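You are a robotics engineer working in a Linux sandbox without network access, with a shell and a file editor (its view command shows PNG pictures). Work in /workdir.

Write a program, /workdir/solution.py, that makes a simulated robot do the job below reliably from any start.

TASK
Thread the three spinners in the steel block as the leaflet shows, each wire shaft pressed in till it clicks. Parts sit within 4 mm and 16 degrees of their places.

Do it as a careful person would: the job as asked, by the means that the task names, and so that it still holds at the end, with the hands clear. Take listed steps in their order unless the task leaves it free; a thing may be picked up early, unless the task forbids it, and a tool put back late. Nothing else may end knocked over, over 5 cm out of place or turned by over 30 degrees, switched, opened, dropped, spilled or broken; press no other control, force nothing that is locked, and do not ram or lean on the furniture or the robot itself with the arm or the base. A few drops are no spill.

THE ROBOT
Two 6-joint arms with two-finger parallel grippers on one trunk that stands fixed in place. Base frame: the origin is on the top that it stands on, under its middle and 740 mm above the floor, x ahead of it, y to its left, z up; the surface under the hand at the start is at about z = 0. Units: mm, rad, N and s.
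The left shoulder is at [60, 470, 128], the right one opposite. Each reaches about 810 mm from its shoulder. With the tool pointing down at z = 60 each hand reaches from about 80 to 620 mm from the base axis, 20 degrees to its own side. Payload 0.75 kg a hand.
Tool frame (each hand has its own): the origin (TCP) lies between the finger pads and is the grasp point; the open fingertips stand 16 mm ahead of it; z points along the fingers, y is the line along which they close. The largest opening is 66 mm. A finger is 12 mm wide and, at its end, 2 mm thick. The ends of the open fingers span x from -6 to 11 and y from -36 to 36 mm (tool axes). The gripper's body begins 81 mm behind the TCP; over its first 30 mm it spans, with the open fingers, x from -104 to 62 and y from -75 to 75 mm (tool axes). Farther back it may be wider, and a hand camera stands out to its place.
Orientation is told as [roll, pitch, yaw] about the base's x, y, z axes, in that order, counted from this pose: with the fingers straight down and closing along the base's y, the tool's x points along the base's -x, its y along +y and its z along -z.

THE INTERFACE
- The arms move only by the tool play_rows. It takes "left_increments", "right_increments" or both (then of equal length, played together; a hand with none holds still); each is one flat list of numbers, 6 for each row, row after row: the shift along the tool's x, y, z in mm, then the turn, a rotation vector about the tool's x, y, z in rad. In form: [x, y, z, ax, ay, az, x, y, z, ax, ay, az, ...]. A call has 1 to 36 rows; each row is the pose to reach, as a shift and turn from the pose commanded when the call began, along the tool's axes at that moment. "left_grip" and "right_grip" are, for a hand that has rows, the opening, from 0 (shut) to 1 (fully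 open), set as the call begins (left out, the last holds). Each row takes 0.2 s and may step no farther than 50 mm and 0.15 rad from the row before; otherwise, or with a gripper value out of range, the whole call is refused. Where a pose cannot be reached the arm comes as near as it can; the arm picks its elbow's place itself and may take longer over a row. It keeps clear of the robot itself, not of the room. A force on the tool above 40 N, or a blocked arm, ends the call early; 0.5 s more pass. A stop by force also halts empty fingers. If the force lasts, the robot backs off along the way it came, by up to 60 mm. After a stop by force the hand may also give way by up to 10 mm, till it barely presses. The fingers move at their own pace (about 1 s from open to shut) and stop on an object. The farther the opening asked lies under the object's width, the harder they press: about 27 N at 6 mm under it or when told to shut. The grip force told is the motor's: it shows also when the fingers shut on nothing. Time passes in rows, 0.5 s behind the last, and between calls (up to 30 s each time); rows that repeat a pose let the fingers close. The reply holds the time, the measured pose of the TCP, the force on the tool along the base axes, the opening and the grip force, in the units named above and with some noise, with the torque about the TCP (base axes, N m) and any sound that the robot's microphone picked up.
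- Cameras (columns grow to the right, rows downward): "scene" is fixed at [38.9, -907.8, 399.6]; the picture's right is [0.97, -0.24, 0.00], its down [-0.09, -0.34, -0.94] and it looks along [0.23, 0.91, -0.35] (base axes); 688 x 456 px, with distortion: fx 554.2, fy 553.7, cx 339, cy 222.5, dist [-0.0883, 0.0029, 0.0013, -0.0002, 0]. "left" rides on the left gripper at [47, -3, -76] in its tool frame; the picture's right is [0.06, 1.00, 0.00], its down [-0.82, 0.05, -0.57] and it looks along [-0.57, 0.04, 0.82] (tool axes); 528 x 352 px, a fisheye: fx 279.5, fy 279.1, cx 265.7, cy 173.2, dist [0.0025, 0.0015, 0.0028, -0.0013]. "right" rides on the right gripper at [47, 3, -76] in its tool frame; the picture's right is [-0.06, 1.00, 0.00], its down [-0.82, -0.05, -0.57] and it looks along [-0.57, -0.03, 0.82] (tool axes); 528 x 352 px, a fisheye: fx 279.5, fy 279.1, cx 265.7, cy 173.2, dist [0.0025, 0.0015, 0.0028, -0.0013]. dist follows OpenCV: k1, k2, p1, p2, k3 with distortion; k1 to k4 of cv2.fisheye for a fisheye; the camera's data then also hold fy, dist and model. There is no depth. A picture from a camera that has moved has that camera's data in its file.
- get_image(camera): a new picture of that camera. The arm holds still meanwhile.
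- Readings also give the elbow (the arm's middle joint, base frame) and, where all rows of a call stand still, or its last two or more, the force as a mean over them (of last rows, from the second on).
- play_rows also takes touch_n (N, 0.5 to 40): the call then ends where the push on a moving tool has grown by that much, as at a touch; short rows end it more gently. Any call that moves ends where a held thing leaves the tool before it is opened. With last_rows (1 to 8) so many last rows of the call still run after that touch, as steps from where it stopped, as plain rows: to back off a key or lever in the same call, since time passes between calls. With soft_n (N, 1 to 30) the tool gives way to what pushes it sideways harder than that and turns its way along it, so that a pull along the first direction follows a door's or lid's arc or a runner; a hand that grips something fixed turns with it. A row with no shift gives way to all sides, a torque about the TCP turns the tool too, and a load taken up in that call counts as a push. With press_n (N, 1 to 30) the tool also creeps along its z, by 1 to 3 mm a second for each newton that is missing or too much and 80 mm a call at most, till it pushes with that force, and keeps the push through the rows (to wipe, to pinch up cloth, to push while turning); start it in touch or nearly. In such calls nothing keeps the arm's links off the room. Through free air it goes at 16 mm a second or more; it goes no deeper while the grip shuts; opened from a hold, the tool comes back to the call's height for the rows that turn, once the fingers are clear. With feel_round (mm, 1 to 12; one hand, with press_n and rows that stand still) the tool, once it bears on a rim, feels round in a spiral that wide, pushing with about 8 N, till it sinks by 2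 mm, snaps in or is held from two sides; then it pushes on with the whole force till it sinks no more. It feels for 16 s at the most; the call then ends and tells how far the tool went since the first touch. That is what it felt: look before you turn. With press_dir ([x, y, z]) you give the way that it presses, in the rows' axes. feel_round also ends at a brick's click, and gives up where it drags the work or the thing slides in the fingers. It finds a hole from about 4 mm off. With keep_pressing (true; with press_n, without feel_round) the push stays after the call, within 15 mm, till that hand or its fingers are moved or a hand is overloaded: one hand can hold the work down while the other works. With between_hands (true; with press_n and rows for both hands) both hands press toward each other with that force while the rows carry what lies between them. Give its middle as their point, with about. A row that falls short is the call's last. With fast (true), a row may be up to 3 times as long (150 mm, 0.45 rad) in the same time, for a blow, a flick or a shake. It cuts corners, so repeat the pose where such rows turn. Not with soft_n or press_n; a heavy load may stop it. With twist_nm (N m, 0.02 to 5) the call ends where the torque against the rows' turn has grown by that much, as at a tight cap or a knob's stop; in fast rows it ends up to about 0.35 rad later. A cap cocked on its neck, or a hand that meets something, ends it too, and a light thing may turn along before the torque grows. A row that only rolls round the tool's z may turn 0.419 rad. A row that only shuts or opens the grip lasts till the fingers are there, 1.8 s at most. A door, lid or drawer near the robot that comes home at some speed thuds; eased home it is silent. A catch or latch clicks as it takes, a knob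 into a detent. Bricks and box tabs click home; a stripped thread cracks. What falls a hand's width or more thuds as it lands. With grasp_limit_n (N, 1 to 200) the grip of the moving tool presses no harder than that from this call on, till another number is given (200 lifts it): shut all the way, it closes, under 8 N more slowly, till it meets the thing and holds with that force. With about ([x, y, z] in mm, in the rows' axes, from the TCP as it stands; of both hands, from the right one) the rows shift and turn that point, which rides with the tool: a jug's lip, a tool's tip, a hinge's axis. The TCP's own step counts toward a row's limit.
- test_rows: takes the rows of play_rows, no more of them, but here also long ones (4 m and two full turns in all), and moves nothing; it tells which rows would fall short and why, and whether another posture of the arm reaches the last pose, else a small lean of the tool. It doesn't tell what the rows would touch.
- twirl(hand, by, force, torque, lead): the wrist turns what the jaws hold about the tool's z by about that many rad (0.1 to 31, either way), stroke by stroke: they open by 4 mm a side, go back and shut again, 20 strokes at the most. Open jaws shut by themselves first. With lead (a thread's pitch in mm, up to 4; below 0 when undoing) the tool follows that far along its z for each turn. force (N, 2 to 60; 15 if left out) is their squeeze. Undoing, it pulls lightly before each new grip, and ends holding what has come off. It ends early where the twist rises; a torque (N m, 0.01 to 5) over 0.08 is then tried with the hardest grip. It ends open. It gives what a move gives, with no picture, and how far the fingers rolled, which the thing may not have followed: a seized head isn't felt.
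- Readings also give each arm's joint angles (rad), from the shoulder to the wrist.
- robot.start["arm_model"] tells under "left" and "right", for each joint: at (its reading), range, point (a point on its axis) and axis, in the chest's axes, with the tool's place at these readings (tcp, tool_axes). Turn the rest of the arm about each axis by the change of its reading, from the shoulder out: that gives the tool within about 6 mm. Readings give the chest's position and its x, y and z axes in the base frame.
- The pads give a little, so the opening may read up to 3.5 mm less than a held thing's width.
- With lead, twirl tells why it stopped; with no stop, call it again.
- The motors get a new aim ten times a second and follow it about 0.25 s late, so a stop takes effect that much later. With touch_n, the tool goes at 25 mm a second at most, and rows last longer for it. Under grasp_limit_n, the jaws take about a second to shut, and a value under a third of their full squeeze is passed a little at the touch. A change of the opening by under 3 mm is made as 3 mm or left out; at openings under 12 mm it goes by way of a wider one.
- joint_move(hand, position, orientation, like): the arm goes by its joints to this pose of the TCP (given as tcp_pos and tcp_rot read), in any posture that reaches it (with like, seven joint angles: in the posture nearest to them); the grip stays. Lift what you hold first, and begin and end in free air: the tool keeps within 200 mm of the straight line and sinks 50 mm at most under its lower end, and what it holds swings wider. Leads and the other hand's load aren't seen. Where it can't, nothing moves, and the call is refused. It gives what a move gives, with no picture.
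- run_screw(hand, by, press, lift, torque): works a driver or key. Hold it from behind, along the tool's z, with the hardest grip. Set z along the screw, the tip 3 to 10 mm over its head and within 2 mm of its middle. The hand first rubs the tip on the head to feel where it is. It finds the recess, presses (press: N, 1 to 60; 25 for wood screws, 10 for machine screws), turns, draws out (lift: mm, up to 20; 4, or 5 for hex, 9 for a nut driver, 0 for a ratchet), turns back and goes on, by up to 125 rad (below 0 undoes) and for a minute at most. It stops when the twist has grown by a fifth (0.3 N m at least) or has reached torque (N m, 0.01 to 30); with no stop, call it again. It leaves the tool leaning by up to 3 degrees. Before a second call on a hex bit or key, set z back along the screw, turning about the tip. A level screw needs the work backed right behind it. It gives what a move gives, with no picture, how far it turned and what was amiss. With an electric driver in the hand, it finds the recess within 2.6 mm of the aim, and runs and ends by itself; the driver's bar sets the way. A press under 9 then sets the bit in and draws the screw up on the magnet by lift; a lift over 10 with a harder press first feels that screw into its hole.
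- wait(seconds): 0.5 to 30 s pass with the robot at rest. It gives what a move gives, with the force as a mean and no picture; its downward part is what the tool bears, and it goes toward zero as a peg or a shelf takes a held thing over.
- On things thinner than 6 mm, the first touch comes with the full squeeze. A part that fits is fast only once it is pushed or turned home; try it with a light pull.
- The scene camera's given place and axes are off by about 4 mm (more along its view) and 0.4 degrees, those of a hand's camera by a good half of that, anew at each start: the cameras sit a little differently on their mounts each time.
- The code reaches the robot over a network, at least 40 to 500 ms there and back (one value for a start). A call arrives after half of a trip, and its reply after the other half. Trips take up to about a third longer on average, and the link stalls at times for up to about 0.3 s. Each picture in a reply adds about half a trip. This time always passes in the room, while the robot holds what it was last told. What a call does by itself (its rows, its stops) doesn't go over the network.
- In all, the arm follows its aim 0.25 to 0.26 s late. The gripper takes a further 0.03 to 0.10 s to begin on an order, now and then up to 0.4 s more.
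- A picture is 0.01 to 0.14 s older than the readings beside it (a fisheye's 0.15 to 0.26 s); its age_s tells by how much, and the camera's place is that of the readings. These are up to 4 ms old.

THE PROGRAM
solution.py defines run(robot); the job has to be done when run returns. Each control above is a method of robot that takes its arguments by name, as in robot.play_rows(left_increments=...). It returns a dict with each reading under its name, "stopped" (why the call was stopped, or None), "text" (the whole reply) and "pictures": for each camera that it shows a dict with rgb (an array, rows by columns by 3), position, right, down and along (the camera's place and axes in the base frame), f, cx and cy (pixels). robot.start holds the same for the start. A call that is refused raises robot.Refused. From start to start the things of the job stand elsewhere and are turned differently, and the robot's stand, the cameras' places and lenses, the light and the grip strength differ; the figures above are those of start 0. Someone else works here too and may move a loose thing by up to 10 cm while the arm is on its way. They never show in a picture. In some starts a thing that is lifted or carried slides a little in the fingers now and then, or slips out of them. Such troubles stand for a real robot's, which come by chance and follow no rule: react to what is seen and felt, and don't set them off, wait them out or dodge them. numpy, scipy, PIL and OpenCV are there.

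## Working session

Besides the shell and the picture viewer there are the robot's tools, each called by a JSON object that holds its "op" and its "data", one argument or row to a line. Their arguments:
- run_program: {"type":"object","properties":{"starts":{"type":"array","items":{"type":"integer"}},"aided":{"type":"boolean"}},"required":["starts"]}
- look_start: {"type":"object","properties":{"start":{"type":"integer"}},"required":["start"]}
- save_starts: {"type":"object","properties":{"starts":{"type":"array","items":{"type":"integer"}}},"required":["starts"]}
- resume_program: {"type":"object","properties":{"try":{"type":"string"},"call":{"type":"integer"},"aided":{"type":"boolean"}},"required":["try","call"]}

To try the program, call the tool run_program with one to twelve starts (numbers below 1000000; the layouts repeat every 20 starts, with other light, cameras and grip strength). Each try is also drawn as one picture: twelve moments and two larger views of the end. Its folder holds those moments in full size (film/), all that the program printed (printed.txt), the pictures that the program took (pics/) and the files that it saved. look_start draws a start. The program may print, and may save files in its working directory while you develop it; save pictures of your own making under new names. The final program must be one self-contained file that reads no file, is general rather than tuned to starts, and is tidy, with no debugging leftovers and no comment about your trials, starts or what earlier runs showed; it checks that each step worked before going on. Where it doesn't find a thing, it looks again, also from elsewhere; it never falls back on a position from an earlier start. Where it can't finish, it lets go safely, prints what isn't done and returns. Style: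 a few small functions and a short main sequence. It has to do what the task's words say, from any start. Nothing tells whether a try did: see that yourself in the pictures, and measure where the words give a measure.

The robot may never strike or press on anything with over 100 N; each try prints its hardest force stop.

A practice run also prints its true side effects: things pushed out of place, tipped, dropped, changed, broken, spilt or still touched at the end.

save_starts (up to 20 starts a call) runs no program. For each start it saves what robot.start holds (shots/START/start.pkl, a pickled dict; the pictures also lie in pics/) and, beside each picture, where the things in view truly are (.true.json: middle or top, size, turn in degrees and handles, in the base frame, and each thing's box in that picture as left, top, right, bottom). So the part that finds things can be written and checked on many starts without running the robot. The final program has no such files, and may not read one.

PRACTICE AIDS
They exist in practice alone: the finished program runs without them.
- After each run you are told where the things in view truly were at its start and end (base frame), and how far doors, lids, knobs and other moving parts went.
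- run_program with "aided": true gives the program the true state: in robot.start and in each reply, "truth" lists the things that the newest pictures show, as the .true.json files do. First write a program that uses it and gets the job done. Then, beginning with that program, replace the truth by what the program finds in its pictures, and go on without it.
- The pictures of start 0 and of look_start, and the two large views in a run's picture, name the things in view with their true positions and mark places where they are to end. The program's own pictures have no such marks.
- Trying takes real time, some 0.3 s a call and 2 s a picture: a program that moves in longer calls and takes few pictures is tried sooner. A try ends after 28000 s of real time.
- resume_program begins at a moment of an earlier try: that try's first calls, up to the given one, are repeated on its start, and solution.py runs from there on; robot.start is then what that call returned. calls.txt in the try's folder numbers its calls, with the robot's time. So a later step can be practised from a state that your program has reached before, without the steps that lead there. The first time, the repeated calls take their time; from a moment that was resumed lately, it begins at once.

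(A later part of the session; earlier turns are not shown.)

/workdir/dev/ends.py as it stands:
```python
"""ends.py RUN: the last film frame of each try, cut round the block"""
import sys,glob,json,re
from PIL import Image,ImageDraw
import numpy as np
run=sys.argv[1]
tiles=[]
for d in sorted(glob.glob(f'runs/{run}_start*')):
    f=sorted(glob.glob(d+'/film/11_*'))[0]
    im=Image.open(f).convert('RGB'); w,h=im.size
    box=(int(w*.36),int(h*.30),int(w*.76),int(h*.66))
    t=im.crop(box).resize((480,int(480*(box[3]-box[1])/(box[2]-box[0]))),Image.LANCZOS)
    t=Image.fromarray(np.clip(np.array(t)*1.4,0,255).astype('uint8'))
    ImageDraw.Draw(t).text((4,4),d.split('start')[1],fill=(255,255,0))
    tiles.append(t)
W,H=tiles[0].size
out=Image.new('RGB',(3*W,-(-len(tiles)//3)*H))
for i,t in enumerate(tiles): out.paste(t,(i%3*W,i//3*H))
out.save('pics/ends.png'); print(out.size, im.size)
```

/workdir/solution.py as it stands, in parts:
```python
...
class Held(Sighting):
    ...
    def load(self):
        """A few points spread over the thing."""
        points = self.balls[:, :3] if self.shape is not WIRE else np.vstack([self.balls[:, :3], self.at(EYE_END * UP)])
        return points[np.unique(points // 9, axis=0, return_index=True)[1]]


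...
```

{"op": "run_program", "data": {
  "starts": [340,341,342,343,344,345,346,347,348,349],
  "aided": false
}}

```text
start 340: the program ran to its end; ended at 2674 s after 1257 calls; force stops 0; side effects: none; picture: runs/063_start340/film.png
truly, at the start (base frame, mm): steel threading block middle [308.0, 65.0, 11.0], turned 4.0 degrees; spinner skirt middle [263.0, 113.0, 23.0], turned -125.0 degrees; brass bullet weight middle [359.0, 159.0, 25.0], turned 41.0 degrees; spinner bead middle [259.0, -414.0, 26.0], turned -72.0 degrees; spinner bead middle [231.0, -326.0, 26.0], turned -72.0 degrees; spinner blade middle [451.0, -315.0, 8.0], turned 40.0 degrees; spinner bead middle [288.0, -332.0, 26.0], turned -72.0 degrees; spinner skirt middle [321.0, 261.0, 36.0], turned -170.0 degrees; brass bullet weight middle [415.0, 126.0, 7.0], turned 12.0 degrees; spinner bead middle [302.0, -376.0, 26.0], turned -72.0 degrees; spinner blade middle [382.0, -240.0, 17.0], turned 29.0 degrees; spinner bead middle [217.0, -282.0, 26.0], turned -72.0 degrees; spinner skirt middle [352.0, 349.0, 36.0], turned 129.0 degrees; brass bullet weight middle [461.0, 239.0, 13.0], turned 157.0 degrees; spinner bead middle [274.0, -289.0, 26.0], turned -72.0 degrees; spinner blade middle [362.0, -445.0, 5.0], turned 117.0 degrees
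truly, at the end (base frame, mm): steel threading block middle [308.0, 65.0, 11.0], turned 4.0 degrees; spinner skirt middle [213.0, 59.0, 53.0], turned -40.0 degrees; brass bullet weight middle [308.0, 66.0, 90.0], turned -15.0 degrees; spinner bead middle [213.0, 59.0, 109.0], turned -108.0 degrees; spinner bead middle [212.0, 59.0, 121.0], turned 151.0 degrees; spinner blade middle [223.0, 56.0, 116.0], turned -106.0 degrees; spinner bead middle [308.0, 65.0, 133.0], turned -108.0 degrees; spinner skirt middle [308.0, 65.0, 53.0], turned 88.0 degrees; brass bullet weight middle [212.0, 59.0, 90.0], turned 108.0 degrees; spinner bead middle [308.0, 66.0, 109.0], turned 33.0 degrees; spinner blade middle [318.0, 62.0, 104.0], turned -105.0 degrees; spinner skirt middle [402.0, 72.0, 53.0], turned -173.0 degrees; brass bullet weight middle [403.0, 72.0, 90.0], turned 157.0 degrees; spinner bead middle [402.0, 72.0, 109.0], turned 68.0 degrees; spinner blade middle [413.0, 68.0, 104.0], turned -110.0 degrees; spinner bead middle [402.0, 71.0, 133.0], turned 84.0 degrees
Trouble: the fingers missed the brass weight
The three spinners are threaded.

start 341: the program ran to its end; ended at 1944 s after 988 calls; force stops 0; side effects: none; picture: runs/063_start341/film.png
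truly, at the start (base frame, mm): steel threading block middle [345.0, -17.0, 11.0], turned -66.0 degrees; spinner skirt middle [294.0, 195.0, 38.0], turned 72.0 degrees; brass bullet weight middle [270.0, 340.0, 25.0], turned 135.0 degrees; spinner bead middle [266.0, -394.0, 26.0], turned -68.0 degrees; spinner bead middle [232.0, -309.0, 26.0], turned -68.0 degrees; spinner blade middle [366.0, -393.0, 9.0], turned 51.0 degrees; spinner bead middle [289.0, -311.0, 26.0], turned -68.0 degrees; spinner skirt middle [373.0, 185.0, 36.0], turned -92.0 degrees; brass bullet weight middle [264.0, 243.0, 25.0], turned -78.0 degrees; spinner bead middle [306.0, -353.0, 26.0], turned -68.0 degrees; spinner blade middle [460.0, -356.0, 7.0], turned 113.0 degrees; spinner bead middle [214.0, -266.0, 26.0], turned -68.0 degrees; spinner skirt middle [396.0, 338.0, 36.0], turned -42.0 degrees; brass bullet weight middle [324.0, 276.0, 25.0], turned -171.0 degrees; spinner bead middle [271.0, -268.0, 26.0], turned -68.0 degrees; spinner blade middle [385.0, -197.0, 9.0], turned 111.0 degrees
truly, at the end (base frame, mm): steel threading block middle [345.0, -17.0, 11.0], turned -66.0 degrees; spinner skirt middle [307.0, 70.0, 53.0], turned -17.0 degrees; brass bullet weight middle [307.0, 70.0, 90.0], turned 150.0 degrees; spinner bead middle [307.0, 70.0, 109.0], turned -162.0 degrees; spinner bead middle [307.0, 70.0, 121.0], turned 90.0 degrees; spinner blade middle [309.0, 59.0, 116.0], turned -173.0 degrees; spinner bead middle [345.0, -17.0, 133.0], turned 44.0 degrees; spinner skirt middle [345.0, -17.0, 53.0], turned 71.0 degrees; brass bullet weight middle [384.0, -105.0, 90.0], turned -121.0 degrees; spinner bead middle [346.0, -17.0, 109.0], turned 34.0 degrees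; spinner blade middle [345.0, -28.0, 104.0], turned 179.0 degrees; spinner bead middle [307.0, 70.0, 145.0], turned -128.0 degrees; spinner skirt middle [383.0, -104.0, 53.0], turned 70.0 degrees; brass bullet weight middle [345.0, -17.0, 90.0], turned 117.0 degrees; spinner bead middle [383.0, -104.0, 109.0], turned -59.0 degrees; spinner blade middle [383.0, -115.0, 104.0], turned 179.0 degrees
The three spinners are threaded.

start 342: the program ran to its end; ended at 2569 s after 1075 calls; force stops 0; side effects: none; picture: runs/063_start342/film.png
truly, at the start (base frame, mm): steel threading block middle [313.0, 48.0, 11.0], turned -23.0 degrees; spinner skirt middle [293.0, 269.0, 36.0], turned 6.0 degrees; brass bullet weight middle [252.0, 342.0, 25.0], turned -144.0 degrees; spinner bead middle [168.0, -346.0, 26.0], turned -80.0 degrees; spinner bead middle [151.0, -255.0, 26.0], turned -80.0 degrees; spinner blade middle [334.0, -238.0, 9.0], turned 99.0 degrees; spinner bead middle [206.0, -268.0, 26.0], turned -80.0 degrees; spinner skirt middle [359.0, 93.0, 12.0], turned 71.0 degrees; brass bullet weight middle [307.0, 401.0, 25.0], turned 108.0 degrees; spinner bead middle [215.0, -314.0, 26.0], turned -80.0 degrees; spinner blade middle [341.0, -295.0, 9.0], turned 152.0 degrees; spinner bead middle [143.0, -210.0, 26.0], turned -80.0 degrees; spinner skirt middle [226.0, 242.0, 36.0], turned 12.0 degrees; brass bullet weight middle [343.0, 398.0, 25.0], turned 19.0 degrees; spinner bead middle [198.0, -223.0, 26.0], turned -80.0 degrees; spinner blade middle [302.0, -108.0, 5.0], turned 171.0 degrees
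truly, at the end (base frame, mm): steel threading block middle [313.0, 48.0, 11.0], turned -23.0 degrees; spinner skirt middle [226.0, 85.0, 53.0], turned -13.0 degrees; brass bullet weight middle [401.0, 10.0, 90.0], turned 52.0 degrees; spinner bead middle [226.0, 85.0, 109.0], turned 26.0 degrees; spinner bead middle [226.0, 85.0, 121.0], turned 153.0 degrees; spinner blade middle [234.0, 78.0, 116.0], turned -135.0 degrees; spinner bead middle [314.0, 48.0, 133.0], turned -92.0 degrees; spinner skirt middle [313.0, 48.0, 53.0], turned -18.0 degrees; brass bullet weight middle [226.0, 85.0, 90.0], turned 70.0 degrees; spinner bead middle [313.0, 48.0, 109.0], turned 41.0 degrees; spinner blade middle [321.0, 40.0, 104.0], turned -138.0 degrees; spinner bead middle [226.0, 85.0, 145.0], turned -61.0 degrees; spinner skirt middle [400.0, 10.0, 53.0], turned -132.0 degrees; brass bullet weight middle [313.0, 48.0, 90.0], turned -2.0 degrees; spinner bead middle [400.0, 11.0, 109.0], turned -44.0 degrees; spinner blade middle [409.0, 3.0, 104.0], turned -134.0 degrees
The three spinners are threaded.

start 343: the program ran to its end; ended at 1941 s after 936 calls; force stops 0; side effects: none; picture: runs/063_start343/film.png
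truly, at the start (base frame, mm): steel threading block middle [302.0, -6.0, 11.0], turned -135.0 degrees; spinner skirt middle [332.0, 230.0, 36.0], turned -129.0 degrees; brass bullet weight middle [385.0, 300.0, 25.0], turned -45.0 degrees; spinner bead middle [227.0, -322.0, 26.0], turned -85.0 degrees; spinner bead middle [220.0, -231.0, 26.0], turned -85.0 degrees; spinner blade middle [346.0, -216.0, 20.0], turned -65.0 degrees; spinner bead middle [274.0, -249.0, 26.0], turned -85.0 degrees; spinner skirt middle [407.0, 104.0, 12.0], turned -3.0 degrees; brass bullet weight middle [303.0, 295.0, 25.0], turned -44.0 degrees; spinner bead middle [277.0, -295.0, 26.0], turned -85.0 degrees; spinner blade middle [394.0, -266.0, 17.0], turned 15.0 degrees; spinner bead middle [216.0, -185.0, 26.0], turned -85.0 degrees; spinner skirt middle [310.0, 347.0, 36.0], turned -46.0 degrees; brass bullet weight middle [461.0, 246.0, 7.0], turned 87.0 degrees; spinner bead middle [270.0, -203.0, 26.0], turned -85.0 degrees; spinner blade middle [451.0, -163.0, 8.0], turned -6.0 degrees
truly, at the end (base frame, mm): steel threading block middle [302.0, -6.0, 11.0], turned -135.0 degrees; spinner skirt middle [369.0, 62.0, 53.0], turned 16.0 degrees; brass bullet weight middle [394.0, 322.0, 19.0], turned 7.0 degrees; spinner bead middle [227.0, -322.0, 26.0], turned -85.0 degrees; spinner bead middle [220.0, -231.0, 26.0], turned -85.0 degrees; spinner blade middle [346.0, -216.0, 20.0], turned -65.0 degrees; spinner bead middle [274.0, -249.0, 26.0], turned -85.0 degrees; spinner skirt middle [302.0, -6.0, 53.0], turned 79.0 degrees; brass bullet weight middle [235.0, -74.0, 90.0], turned -127.0 degrees; spinner bead middle [277.0, -295.0, 26.0], turned -85.0 degrees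; spinner blade middle [394.0, -266.0, 17.0], turned 15.0 degrees; spinner bead middle [216.0, -185.0, 26.0], turned -85.0 degrees; spinner skirt middle [235.0, -73.0, 53.0], turned -25.0 degrees; brass bullet weight middle [302.0, -5.0, 90.0], turned 119.0 degrees; spinner bead middle [270.0, -203.0, 26.0], turned -85.0 degrees; spinner blade middle [451.0, -163.0, 8.0], turned -6.0 degrees
Trouble: stopped in row 9 (left hand): the held thing left the tool; the commanded pose is now the measured one
Trouble: no way to grasp the brass weight
Trouble: no way to grasp the brass weight
Trouble: no way to grasp the brass weight
Trouble: no way to grasp the brass weight
Trouble: no way to grasp the brass weight
Trouble: no way to grasp the brass weight
Trouble: no way to grasp the brass weight
Not finished: given up after 7 attempts.
Missing at the purple label: brass weight, white bead, purple bead, silver blade, red bead
Missing at the green label: yellow bead, gold blade, red bead
Missing at the orange label: black bead, gold blade, white bead

start 344: the program ran to its end; ended at 2461 s after 1141 calls; force stops 0; side effects: none; picture: runs/063_start344/film.png
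truly, at the start (base frame, mm): steel threading block middle [319.0, -45.0, 11.0], turned 140.0 degrees; spinner skirt middle [391.0, 244.0, 36.0], turned 79.0 degrees; brass bullet weight middle [402.0, 331.0, 25.0], turned 113.0 degrees; spinner bead middle [198.0, -369.0, 26.0], turned -82.0 degrees; spinner bead middle [186.0, -278.0, 26.0], turned -82.0 degrees; spinner blade middle [365.0, -281.0, 11.0], turned -85.0 degrees; spinner bead middle [241.0, -294.0, 26.0], turned -82.0 degrees; spinner skirt middle [242.0, 168.0, 36.0], turned 56.0 degrees; brass bullet weight middle [471.0, 178.0, 7.0], turned 90.0 degrees; spinner bead middle [247.0, -339.0, 26.0], turned -82.0 degrees; spinner blade middle [375.0, -196.0, 9.0], turned 83.0 degrees; spinner bead middle [180.0, -232.0, 26.0], turned -82.0 degrees; spinner skirt middle [302.0, 433.0, 12.0], turned -161.0 degrees; brass bullet weight middle [261.0, 241.0, 25.0], turned 22.0 degrees; spinner bead middle [235.0, -248.0, 26.0], turned -82.0 degrees; spinner blade middle [276.0, -219.0, 17.0], turned 173.0 degrees
truly, at the end (base frame, mm): steel threading block middle [319.0, -45.0, 11.0], turned 140.0 degrees; spinner skirt middle [391.0, -106.0, 53.0], turned 122.0 degrees; brass bullet weight middle [319.0, -45.0, 90.0], turned -146.0 degrees; spinner bead middle [246.0, 17.0, 133.0], turned 149.0 degrees; spinner bead middle [392.0, -106.0, 121.0], turned -88.0 degrees; spinner blade middle [387.0, -96.0, 116.0], turned 21.0 degrees; spinner bead middle [391.0, -106.0, 145.0], turned 38.0 degrees; spinner skirt middle [319.0, -45.0, 53.0], turned -53.0 degrees; brass bullet weight middle [246.0, 16.0, 90.0], turned 86.0 degrees; spinner bead middle [319.0, -45.0, 109.0], turned -79.0 degrees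; spinner blade middle [241.0, 26.0, 104.0], turned 27.0 degrees; spinner bead middle [318.0, -45.0, 133.0], turned -138.0 degrees; spinner skirt middle [246.0, 16.0, 53.0], turned -102.0 degrees; brass bullet weight middle [391.0, -106.0, 90.0], turned -136.0 degrees; spinner bead middle [247.0, 17.0, 109.0], turned -34.0 degrees; spinner blade middle [315.0, -35.0, 104.0], turned 23.0 degrees
The three spinners are threaded.

start 345: the program ran to its end; ended at 2728 s after 1219 calls; force stops 0; side effects: none; picture: runs/063_start345/film.png
truly, at the start (base frame, mm): steel threading block middle [241.0, 111.0, 11.0], turned 164.0 degrees; spinner skirt middle [353.0, 376.0, 36.0], turned -98.0 degrees; brass bullet weight middle [421.0, 274.0, 13.0], turned 79.0 degrees; spinner bead middle [214.0, -334.0, 26.0], turned -64.0 degrees; spinner bead middle [173.0, -251.0, 26.0], turned -64.0 degrees; spinner blade middle [347.0, -162.0, 9.0], turned 129.0 degrees; spinner bead middle [230.0, -249.0, 26.0], turned -64.0 degrees; spinner skirt middle [205.0, 265.0, 36.0], turned 89.0 degrees; brass bullet weight middle [349.0, 309.0, 25.0], turned -165.0 degrees; spinner bead middle [250.0, -290.0, 26.0], turned -64.0 degrees; spinner blade middle [304.0, -317.0, 12.0], turned -131.0 degrees; spinner bead middle [153.0, -210.0, 26.0], turned -64.0 degrees; spinner skirt middle [265.0, 475.0, 12.0], turned -19.0 degrees; brass bullet weight middle [423.0, 387.0, 13.0], turned -109.0 degrees; spinner bead middle [210.0, -207.0, 26.0], turned -64.0 degrees; spinner blade middle [247.0, -172.0, 17.0], turned -118.0 degrees
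truly, at the end (base frame, mm): steel threading block middle [241.0, 111.0, 11.0], turned 164.0 degrees; spinner skirt middle [332.0, 84.0, 53.0], turned -113.0 degrees; spinner bead middle [333.0, 84.0, 109.0], turned -134.0 degrees; spinner bead middle [333.0, 84.0, 121.0], turned 87.0 degrees; spinner blade middle [324.0, 91.0, 116.0], turned 53.0 degrees; spinner bead middle [241.0, 111.0, 133.0], turned 14.0 degrees; spinner skirt middle [241.0, 111.0, 53.0], turned -40.0 degrees; spinner blade middle [142.0, 145.0, 104.0], turned 51.0 degrees; spinner bead middle [333.0, 84.0, 145.0], turned -31.0 degrees; spinner skirt middle [150.0, 138.0, 53.0], turned -71.0 degrees; brass bullet weight middle [332.0, 84.0, 90.0], turned 80.0 degrees; spinner blade middle [233.0, 118.0, 104.0], turned 51.0 degrees; spinner bead middle [150.0, 138.0, 133.0], turned -171.0 degrees; wire shaft middle [150.0, 138.0, 87.0], turned 64.0 degrees; wire shaft middle [241.0, 111.0, 87.0], turned 65.0 degrees; wire shaft middle [332.0, 84.0, 87.0], turned 52.0 degrees
Trouble: the orange skirt is not where it was
The three spinners are threaded.

start 346: the program ran to its end; ended at 2492 s after 1173 calls; force stops 0; side effects: none; picture: runs/063_start346/film.png
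truly, at the start (base frame, mm): steel threading block middle [250.0, -11.0, 11.0], turned 176.0 degrees; spinner skirt middle [310.0, 305.0, 41.0], turned -90.0 degrees; brass bullet weight middle [310.0, 219.0, 25.0], turned -109.0 degrees; spinner bead middle [153.0, -301.0, 26.0], turned -87.0 degrees; spinner bead middle [149.0, -209.0, 26.0], turned -87.0 degrees; spinner blade middle [282.0, -259.0, 17.0], turned -134.0 degrees; spinner bead middle [202.0, -230.0, 26.0], turned -87.0 degrees; spinner skirt middle [228.0, 478.0, 12.0], turned -42.0 degrees; brass bullet weight middle [446.0, 320.0, 7.0], turned -86.0 degrees; spinner bead middle [204.0, -275.0, 26.0], turned -87.0 degrees; spinner blade middle [259.0, -142.0, 17.0], turned -82.0 degrees; spinner bead middle [147.0, -163.0, 26.0], turned -87.0 degrees; spinner skirt middle [215.0, 239.0, 36.0], turned -10.0 degrees; brass bullet weight middle [400.0, 197.0, 13.0], turned -175.0 degrees; spinner bead middle [200.0, -184.0, 26.0], turned -87.0 degrees; spinner blade middle [203.0, -319.0, 17.0], turned -72.0 degrees
truly, at the end (base frame, mm): steel threading block middle [250.0, -11.0, 11.0], turned 176.0 degrees; spinner skirt middle [345.0, -17.0, 53.0], turned 139.0 degrees; brass bullet weight middle [345.0, -16.0, 90.0], turned 116.0 degrees; spinner bead middle [345.0, -16.0, 109.0], turned 22.0 degrees; spinner bead middle [345.0, -16.0, 121.0], turned 152.0 degrees; spinner blade middle [335.0, -12.0, 116.0], turned 65.0 degrees; spinner bead middle [345.0, -16.0, 145.0], turned 1.0 degrees; spinner skirt middle [250.0, -11.0, 53.0], turned -135.0 degrees; brass bullet weight middle [155.0, -5.0, 90.0], turned 127.0 degrees; spinner bead middle [250.0, -11.0, 109.0], turned -6.0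 degrees; spinner blade middle [240.0, -6.0, 104.0], turned 67.0 degrees; spinner bead middle [250.0, -11.0, 133.0], turned 170.0 degrees; spinner skirt middle [155.0, -5.0, 53.0], turned -178.0 degrees; brass bullet weight middle [251.0, -11.0, 90.0], turned 165.0 degrees; spinner bead middle [155.0, -5.0, 109.0], turned 54.0 degrees; spinner blade middle [145.0, 0.0, 104.0], turned 64.0 degrees
Trouble: the brass weight is not where it was
The three spinners are threaded.

start 347: the program ran to its end; ended at 2419 s after 1184 calls; force stops 0; side effects: none; picture: runs/063_start347/film.png
truly, at the start (base frame, mm): steel threading block middle [308.0, 54.0, 11.0], turned -165.0 degrees; spinner skirt middle [416.0, 314.0, 36.0], turned 83.0 degrees; brass bullet weight middle [362.0, 215.0, 25.0], turned 56.0 degrees; spinner bead middle [197.0, -255.0, 26.0], turned -117.0 degrees; spinner bead middle [238.0, -173.0, 26.0], turned -117.0 degrees; spinner blade middle [405.0, -298.0, 5.0], turned -29.0 degrees; spinner bead middle [274.0, -217.0, 26.0], turned -117.0 degrees; spinner skirt middle [340.0, 313.0, 36.0], turned 144.0 degrees; brass bullet weight middle [472.0, 419.0, 7.0], turned 14.0 degrees; spinner bead middle [254.0, -258.0, 26.0], turned -117.0 degrees; spinner blade middle [333.0, -222.0, 17.0], turned 130.0 degrees; spinner bead middle [259.0, -132.0, 26.0], turned -117.0 degrees; spinner skirt middle [354.0, 476.0, 12.0], turned -86.0 degrees; brass bullet weight middle [283.0, 221.0, 25.0], turned 175.0 degrees; spinner bead middle [295.0, -175.0, 26.0], turned -117.0 degrees; spinner blade middle [390.0, -185.0, 16.0], turned -30.0 degrees
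truly, at the end (base frame, mm): steel threading block middle [308.0, 55.0, 11.0], turned -165.0 degrees; spinner skirt middle [400.0, 79.0, 53.0], turned 92.0 degrees; brass bullet weight middle [309.0, 54.0, 90.0], turned -61.0 degrees; spinner bead middle [400.0, 79.0, 109.0], turned -143.0 degrees; spinner bead middle [401.0, 79.0, 121.0], turned 157.0 degrees; spinner blade middle [389.0, 80.0, 116.0], turned 81.0 degrees; spinner bead middle [400.0, 78.0, 145.0], turned 14.0 degrees; spinner skirt middle [308.0, 55.0, 53.0], turned 115.0 degrees; brass bullet weight middle [217.0, 31.0, 90.0], turned -122.0 degrees; spinner bead middle [309.0, 55.0, 109.0], turned 25.0 degrees; spinner blade middle [297.0, 56.0, 104.0], turned 84.0 degrees; spinner bead middle [308.0, 55.0, 133.0], turned 111.0 degrees; spinner skirt middle [216.0, 31.0, 53.0], turned -97.0 degrees; brass bullet weight middle [400.0, 79.0, 90.0], turned -163.0 degrees; spinner bead middle [217.0, 31.0, 109.0], turned 57.0 degrees; spinner blade middle [206.0, 33.0, 104.0], turned 82.0 degrees
The three spinners are threaded.

start 348: the program ran to its end; ended at 2240 s after 983 calls; force stops 0; side effects: none; picture: runs/063_start348/film.png
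truly, at the start (base frame, mm): steel threading block middle [317.0, 50.0, 11.0], turned 13.0 degrees; spinner skirt middle [205.0, 333.0, 36.0], turned 21.0 degrees; brass bullet weight middle [225.0, 208.0, 25.0], turned 143.0 degrees; spinner bead middle [186.0, -357.0, 26.0], turned -67.0 degrees; spinner bead middle [150.0, -273.0, 26.0], turned -67.0 degrees; spinner blade middle [175.0, -112.0, 5.0], turned -133.0 degrees; spinner bead middle [207.0, -274.0, 26.0], turned -67.0 degrees; spinner skirt middle [276.0, 160.0, 36.0], turned -80.0 degrees; brass bullet weight middle [347.0, 198.0, 25.0], turned 102.0 degrees; spinner bead middle [225.0, -316.0, 26.0], turned -67.0 degrees; spinner blade middle [403.0, -327.0, 8.0], turned -34.0 degrees; spinner bead middle [133.0, -230.0, 26.0], turned -67.0 degrees; spinner skirt middle [288.0, 332.0, 36.0], turned -12.0 degrees; brass bullet weight middle [376.0, 131.0, 7.0], turned 6.0 degrees; spinner bead middle [190.0, -231.0, 26.0], turned -67.0 degrees; spinner blade middle [241.0, -131.0, 9.0], turned -136.0 degrees
truly, at the end (base frame, mm): steel threading block middle [316.0, 50.0, 11.0], turned 13.0 degrees; spinner skirt middle [224.0, 29.0, 53.0], turned 121.0 degrees; brass bullet weight middle [317.0, 49.0, 90.0], turned 64.0 degrees; spinner bead middle [224.0, 29.0, 109.0], turned 47.0 degrees; spinner bead middle [224.0, 29.0, 121.0], turned -84.0 degrees; spinner blade middle [234.0, 27.0, 116.0], turned -103.0 degrees; spinner bead middle [224.0, 30.0, 145.0], turned 15.0 degrees; spinner skirt middle [316.0, 50.0, 53.0], turned -168.0 degrees; brass bullet weight middle [409.0, 70.0, 90.0], turned -168.0 degrees; spinner bead middle [317.0, 50.0, 109.0], turned -5.0 degrees; spinner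 blade middle [327.0, 49.0, 104.0], turned -96.0 degrees; spinner bead middle [317.0, 50.0, 133.0], turned 29.0 degrees; spinner skirt middle [409.0, 71.0, 53.0], turned -15.0 degrees; brass bullet weight middle [224.0, 29.0, 90.0], turned 61.0 degrees; spinner bead middle [409.0, 70.0, 109.0], turned 54.0 degrees; spinner blade middle [420.0, 70.0, 104.0], turned -94.0 degrees
The three spinners are threaded.

start 349: the program ran to its end; ended at 2192 s after 1044 calls; force stops 0; side effects: none; picture: runs/063_start349/film.png
truly, at the start (base frame, mm): steel threading block middle [331.0, -10.0, 11.0], turned 166.0 degrees; spinner skirt middle [266.0, 299.0, 36.0], turned -100.0 degrees; brass bullet weight middle [303.0, 200.0, 25.0], turned 59.0 degrees; spinner bead middle [232.0, -376.0, 26.0], turned -96.0 degrees; spinner bead middle [241.0, -284.0, 26.0], turned -96.0 degrees; spinner blade middle [340.0, -329.0, 17.0], turned 2.0 degrees; spinner bead middle [290.0, -312.0, 26.0], turned -96.0 degrees; spinner skirt middle [350.0, 166.0, 41.0], turned -83.0 degrees; brass bullet weight middle [342.0, 354.0, 7.0], turned 177.0 degrees; spinner bead middle [286.0, -358.0, 26.0], turned -96.0 degrees; spinner blade middle [430.0, -370.0, 9.0], turned 58.0 degrees; spinner bead middle [246.0, -238.0, 26.0], turned -96.0 degrees; spinner skirt middle [378.0, 410.0, 12.0], turned -26.0 degrees; brass bullet weight middle [354.0, 287.0, 25.0], turned 12.0 degrees; spinner bead middle [295.0, -267.0, 26.0], turned -96.0 degrees; spinner blade middle [281.0, -387.0, 17.0], turned 143.0 degrees
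truly, at the end (base frame, mm): steel threading block middle [331.0, -10.0, 11.0], turned 166.0 degrees; spinner skirt middle [423.0, -33.0, 53.0], turned -78.0 degrees; brass bullet weight middle [331.0, -11.0, 90.0], turned -62.0 degrees; spinner bead middle [423.0, -34.0, 109.0], turned 68.0 degrees; spinner bead middle [423.0, -34.0, 121.0], turned -118.0 degrees; spinner blade middle [414.0, -28.0, 116.0], turned 59.0 degrees; spinner bead middle [331.0, -10.0, 133.0], turned 49.0 degrees; spinner skirt middle [331.0, -10.0, 53.0], turned 104.0 degrees; brass bullet weight middle [423.0, -34.0, 90.0], turned -29.0 degrees; spinner bead middle [331.0, -11.0, 109.0], turned 50.0 degrees; spinner blade middle [322.0, -4.0, 104.0], turned 55.0 degrees; spinner bead middle [423.0, -33.0, 145.0], turned 63.0 degrees; spinner skirt middle [239.0, 13.0, 53.0], turned -53.0 degrees; brass bullet weight middle [239.0, 12.0, 90.0], turned 97.0 degrees; spinner bead middle [239.0, 12.0, 109.0], turned 44.0 degrees; spinner blade middle [230.0, 19.0, 104.0], turned 53.0 degrees
The three spinners are threaded.
```

```bash
cd /workdir && export OPENBLAS_NUM_THREADS=1; python3 dev/ends.py 063; cmp solution.py final_063.py && echo same; python3 - <<'E'
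import glob,os,json
import numpy as np
from PIL import Image, ImageDraw
d='/workdir/runs/063_start343/'
fs=sorted((int(os.path.basename(f).split('_')[0]),f) for f in glob.glob(d+'pics/*.png'))
P=np.array([394,322,19.]); c=[]
for n,f in fs[-120:]:
    j=json.load(open(f[:-3]+'json'))
    try: p,r,dn,a=(np.array(j[k]) for k in ('position','right','down','along'))
    except KeyError: print(j.keys()); break
    v=P-p; x,y,z=v@r,v@dn,v@a; th=np.arctan2(np.hypot(x,y),z); u=265+279*th*x/np.hypot(x,y); w=173+279*th*y/np.hypot(x,y)
    if 60<u<468 and 40<w<170: c.append((np.linalg.norm(v),n,f,u,w))
im=Image.new('RGB',(1200,600))
for i,(dist,n,f,u,w) in enumerate(sorted(c)[:6]):
    im.paste(Image.open(f).convert('RGB').crop((int(u-80),int(w-60),int(u+80),int(w+60))).resize((400,300),Image.LANCZOS),(i%3*400,i//3*300))
im.save('/workdir/pics/f343.png')
E
```

```text
(1440, 1080) (640, 400)
same
```

View /workdir/pics/ends.png

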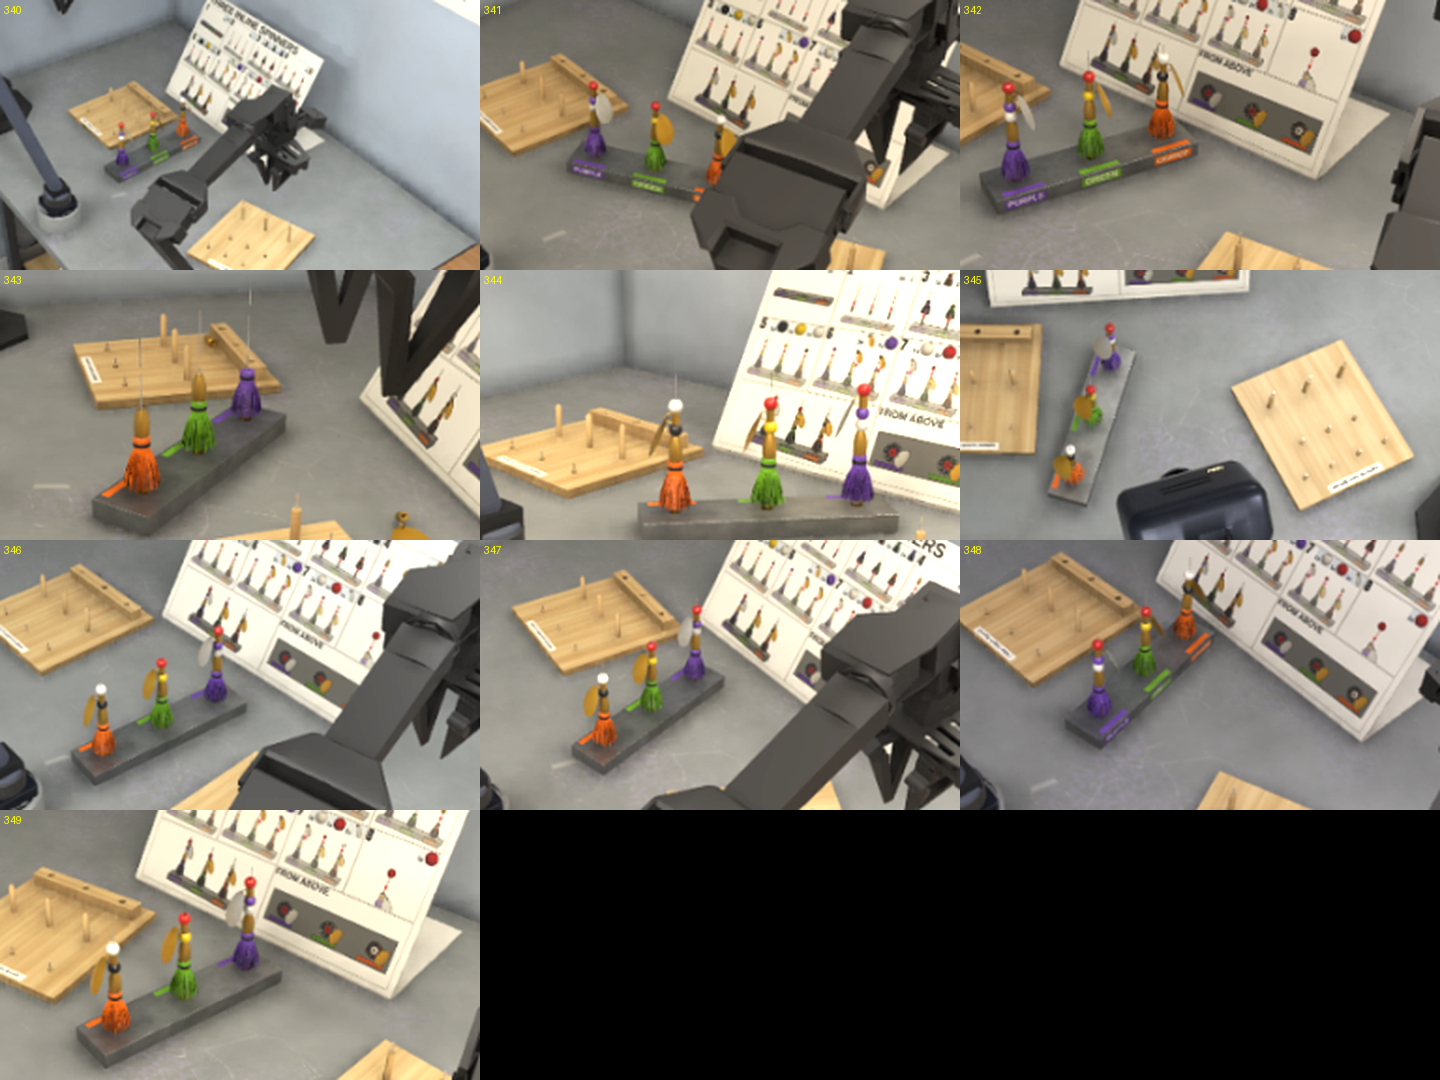

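View /workdir/pics/f343.png

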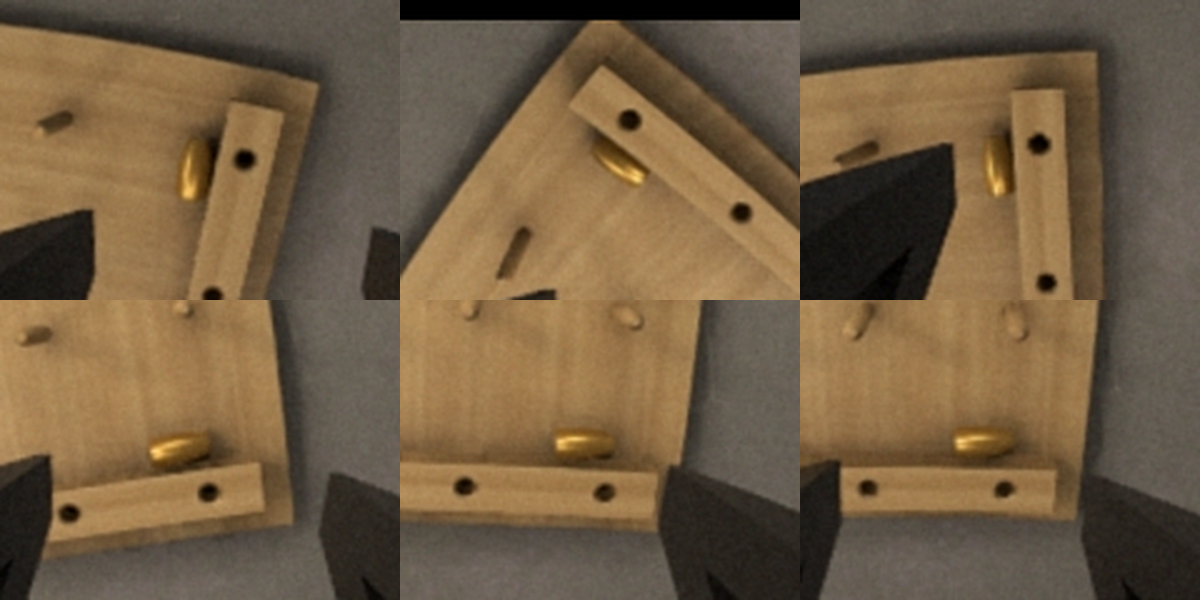

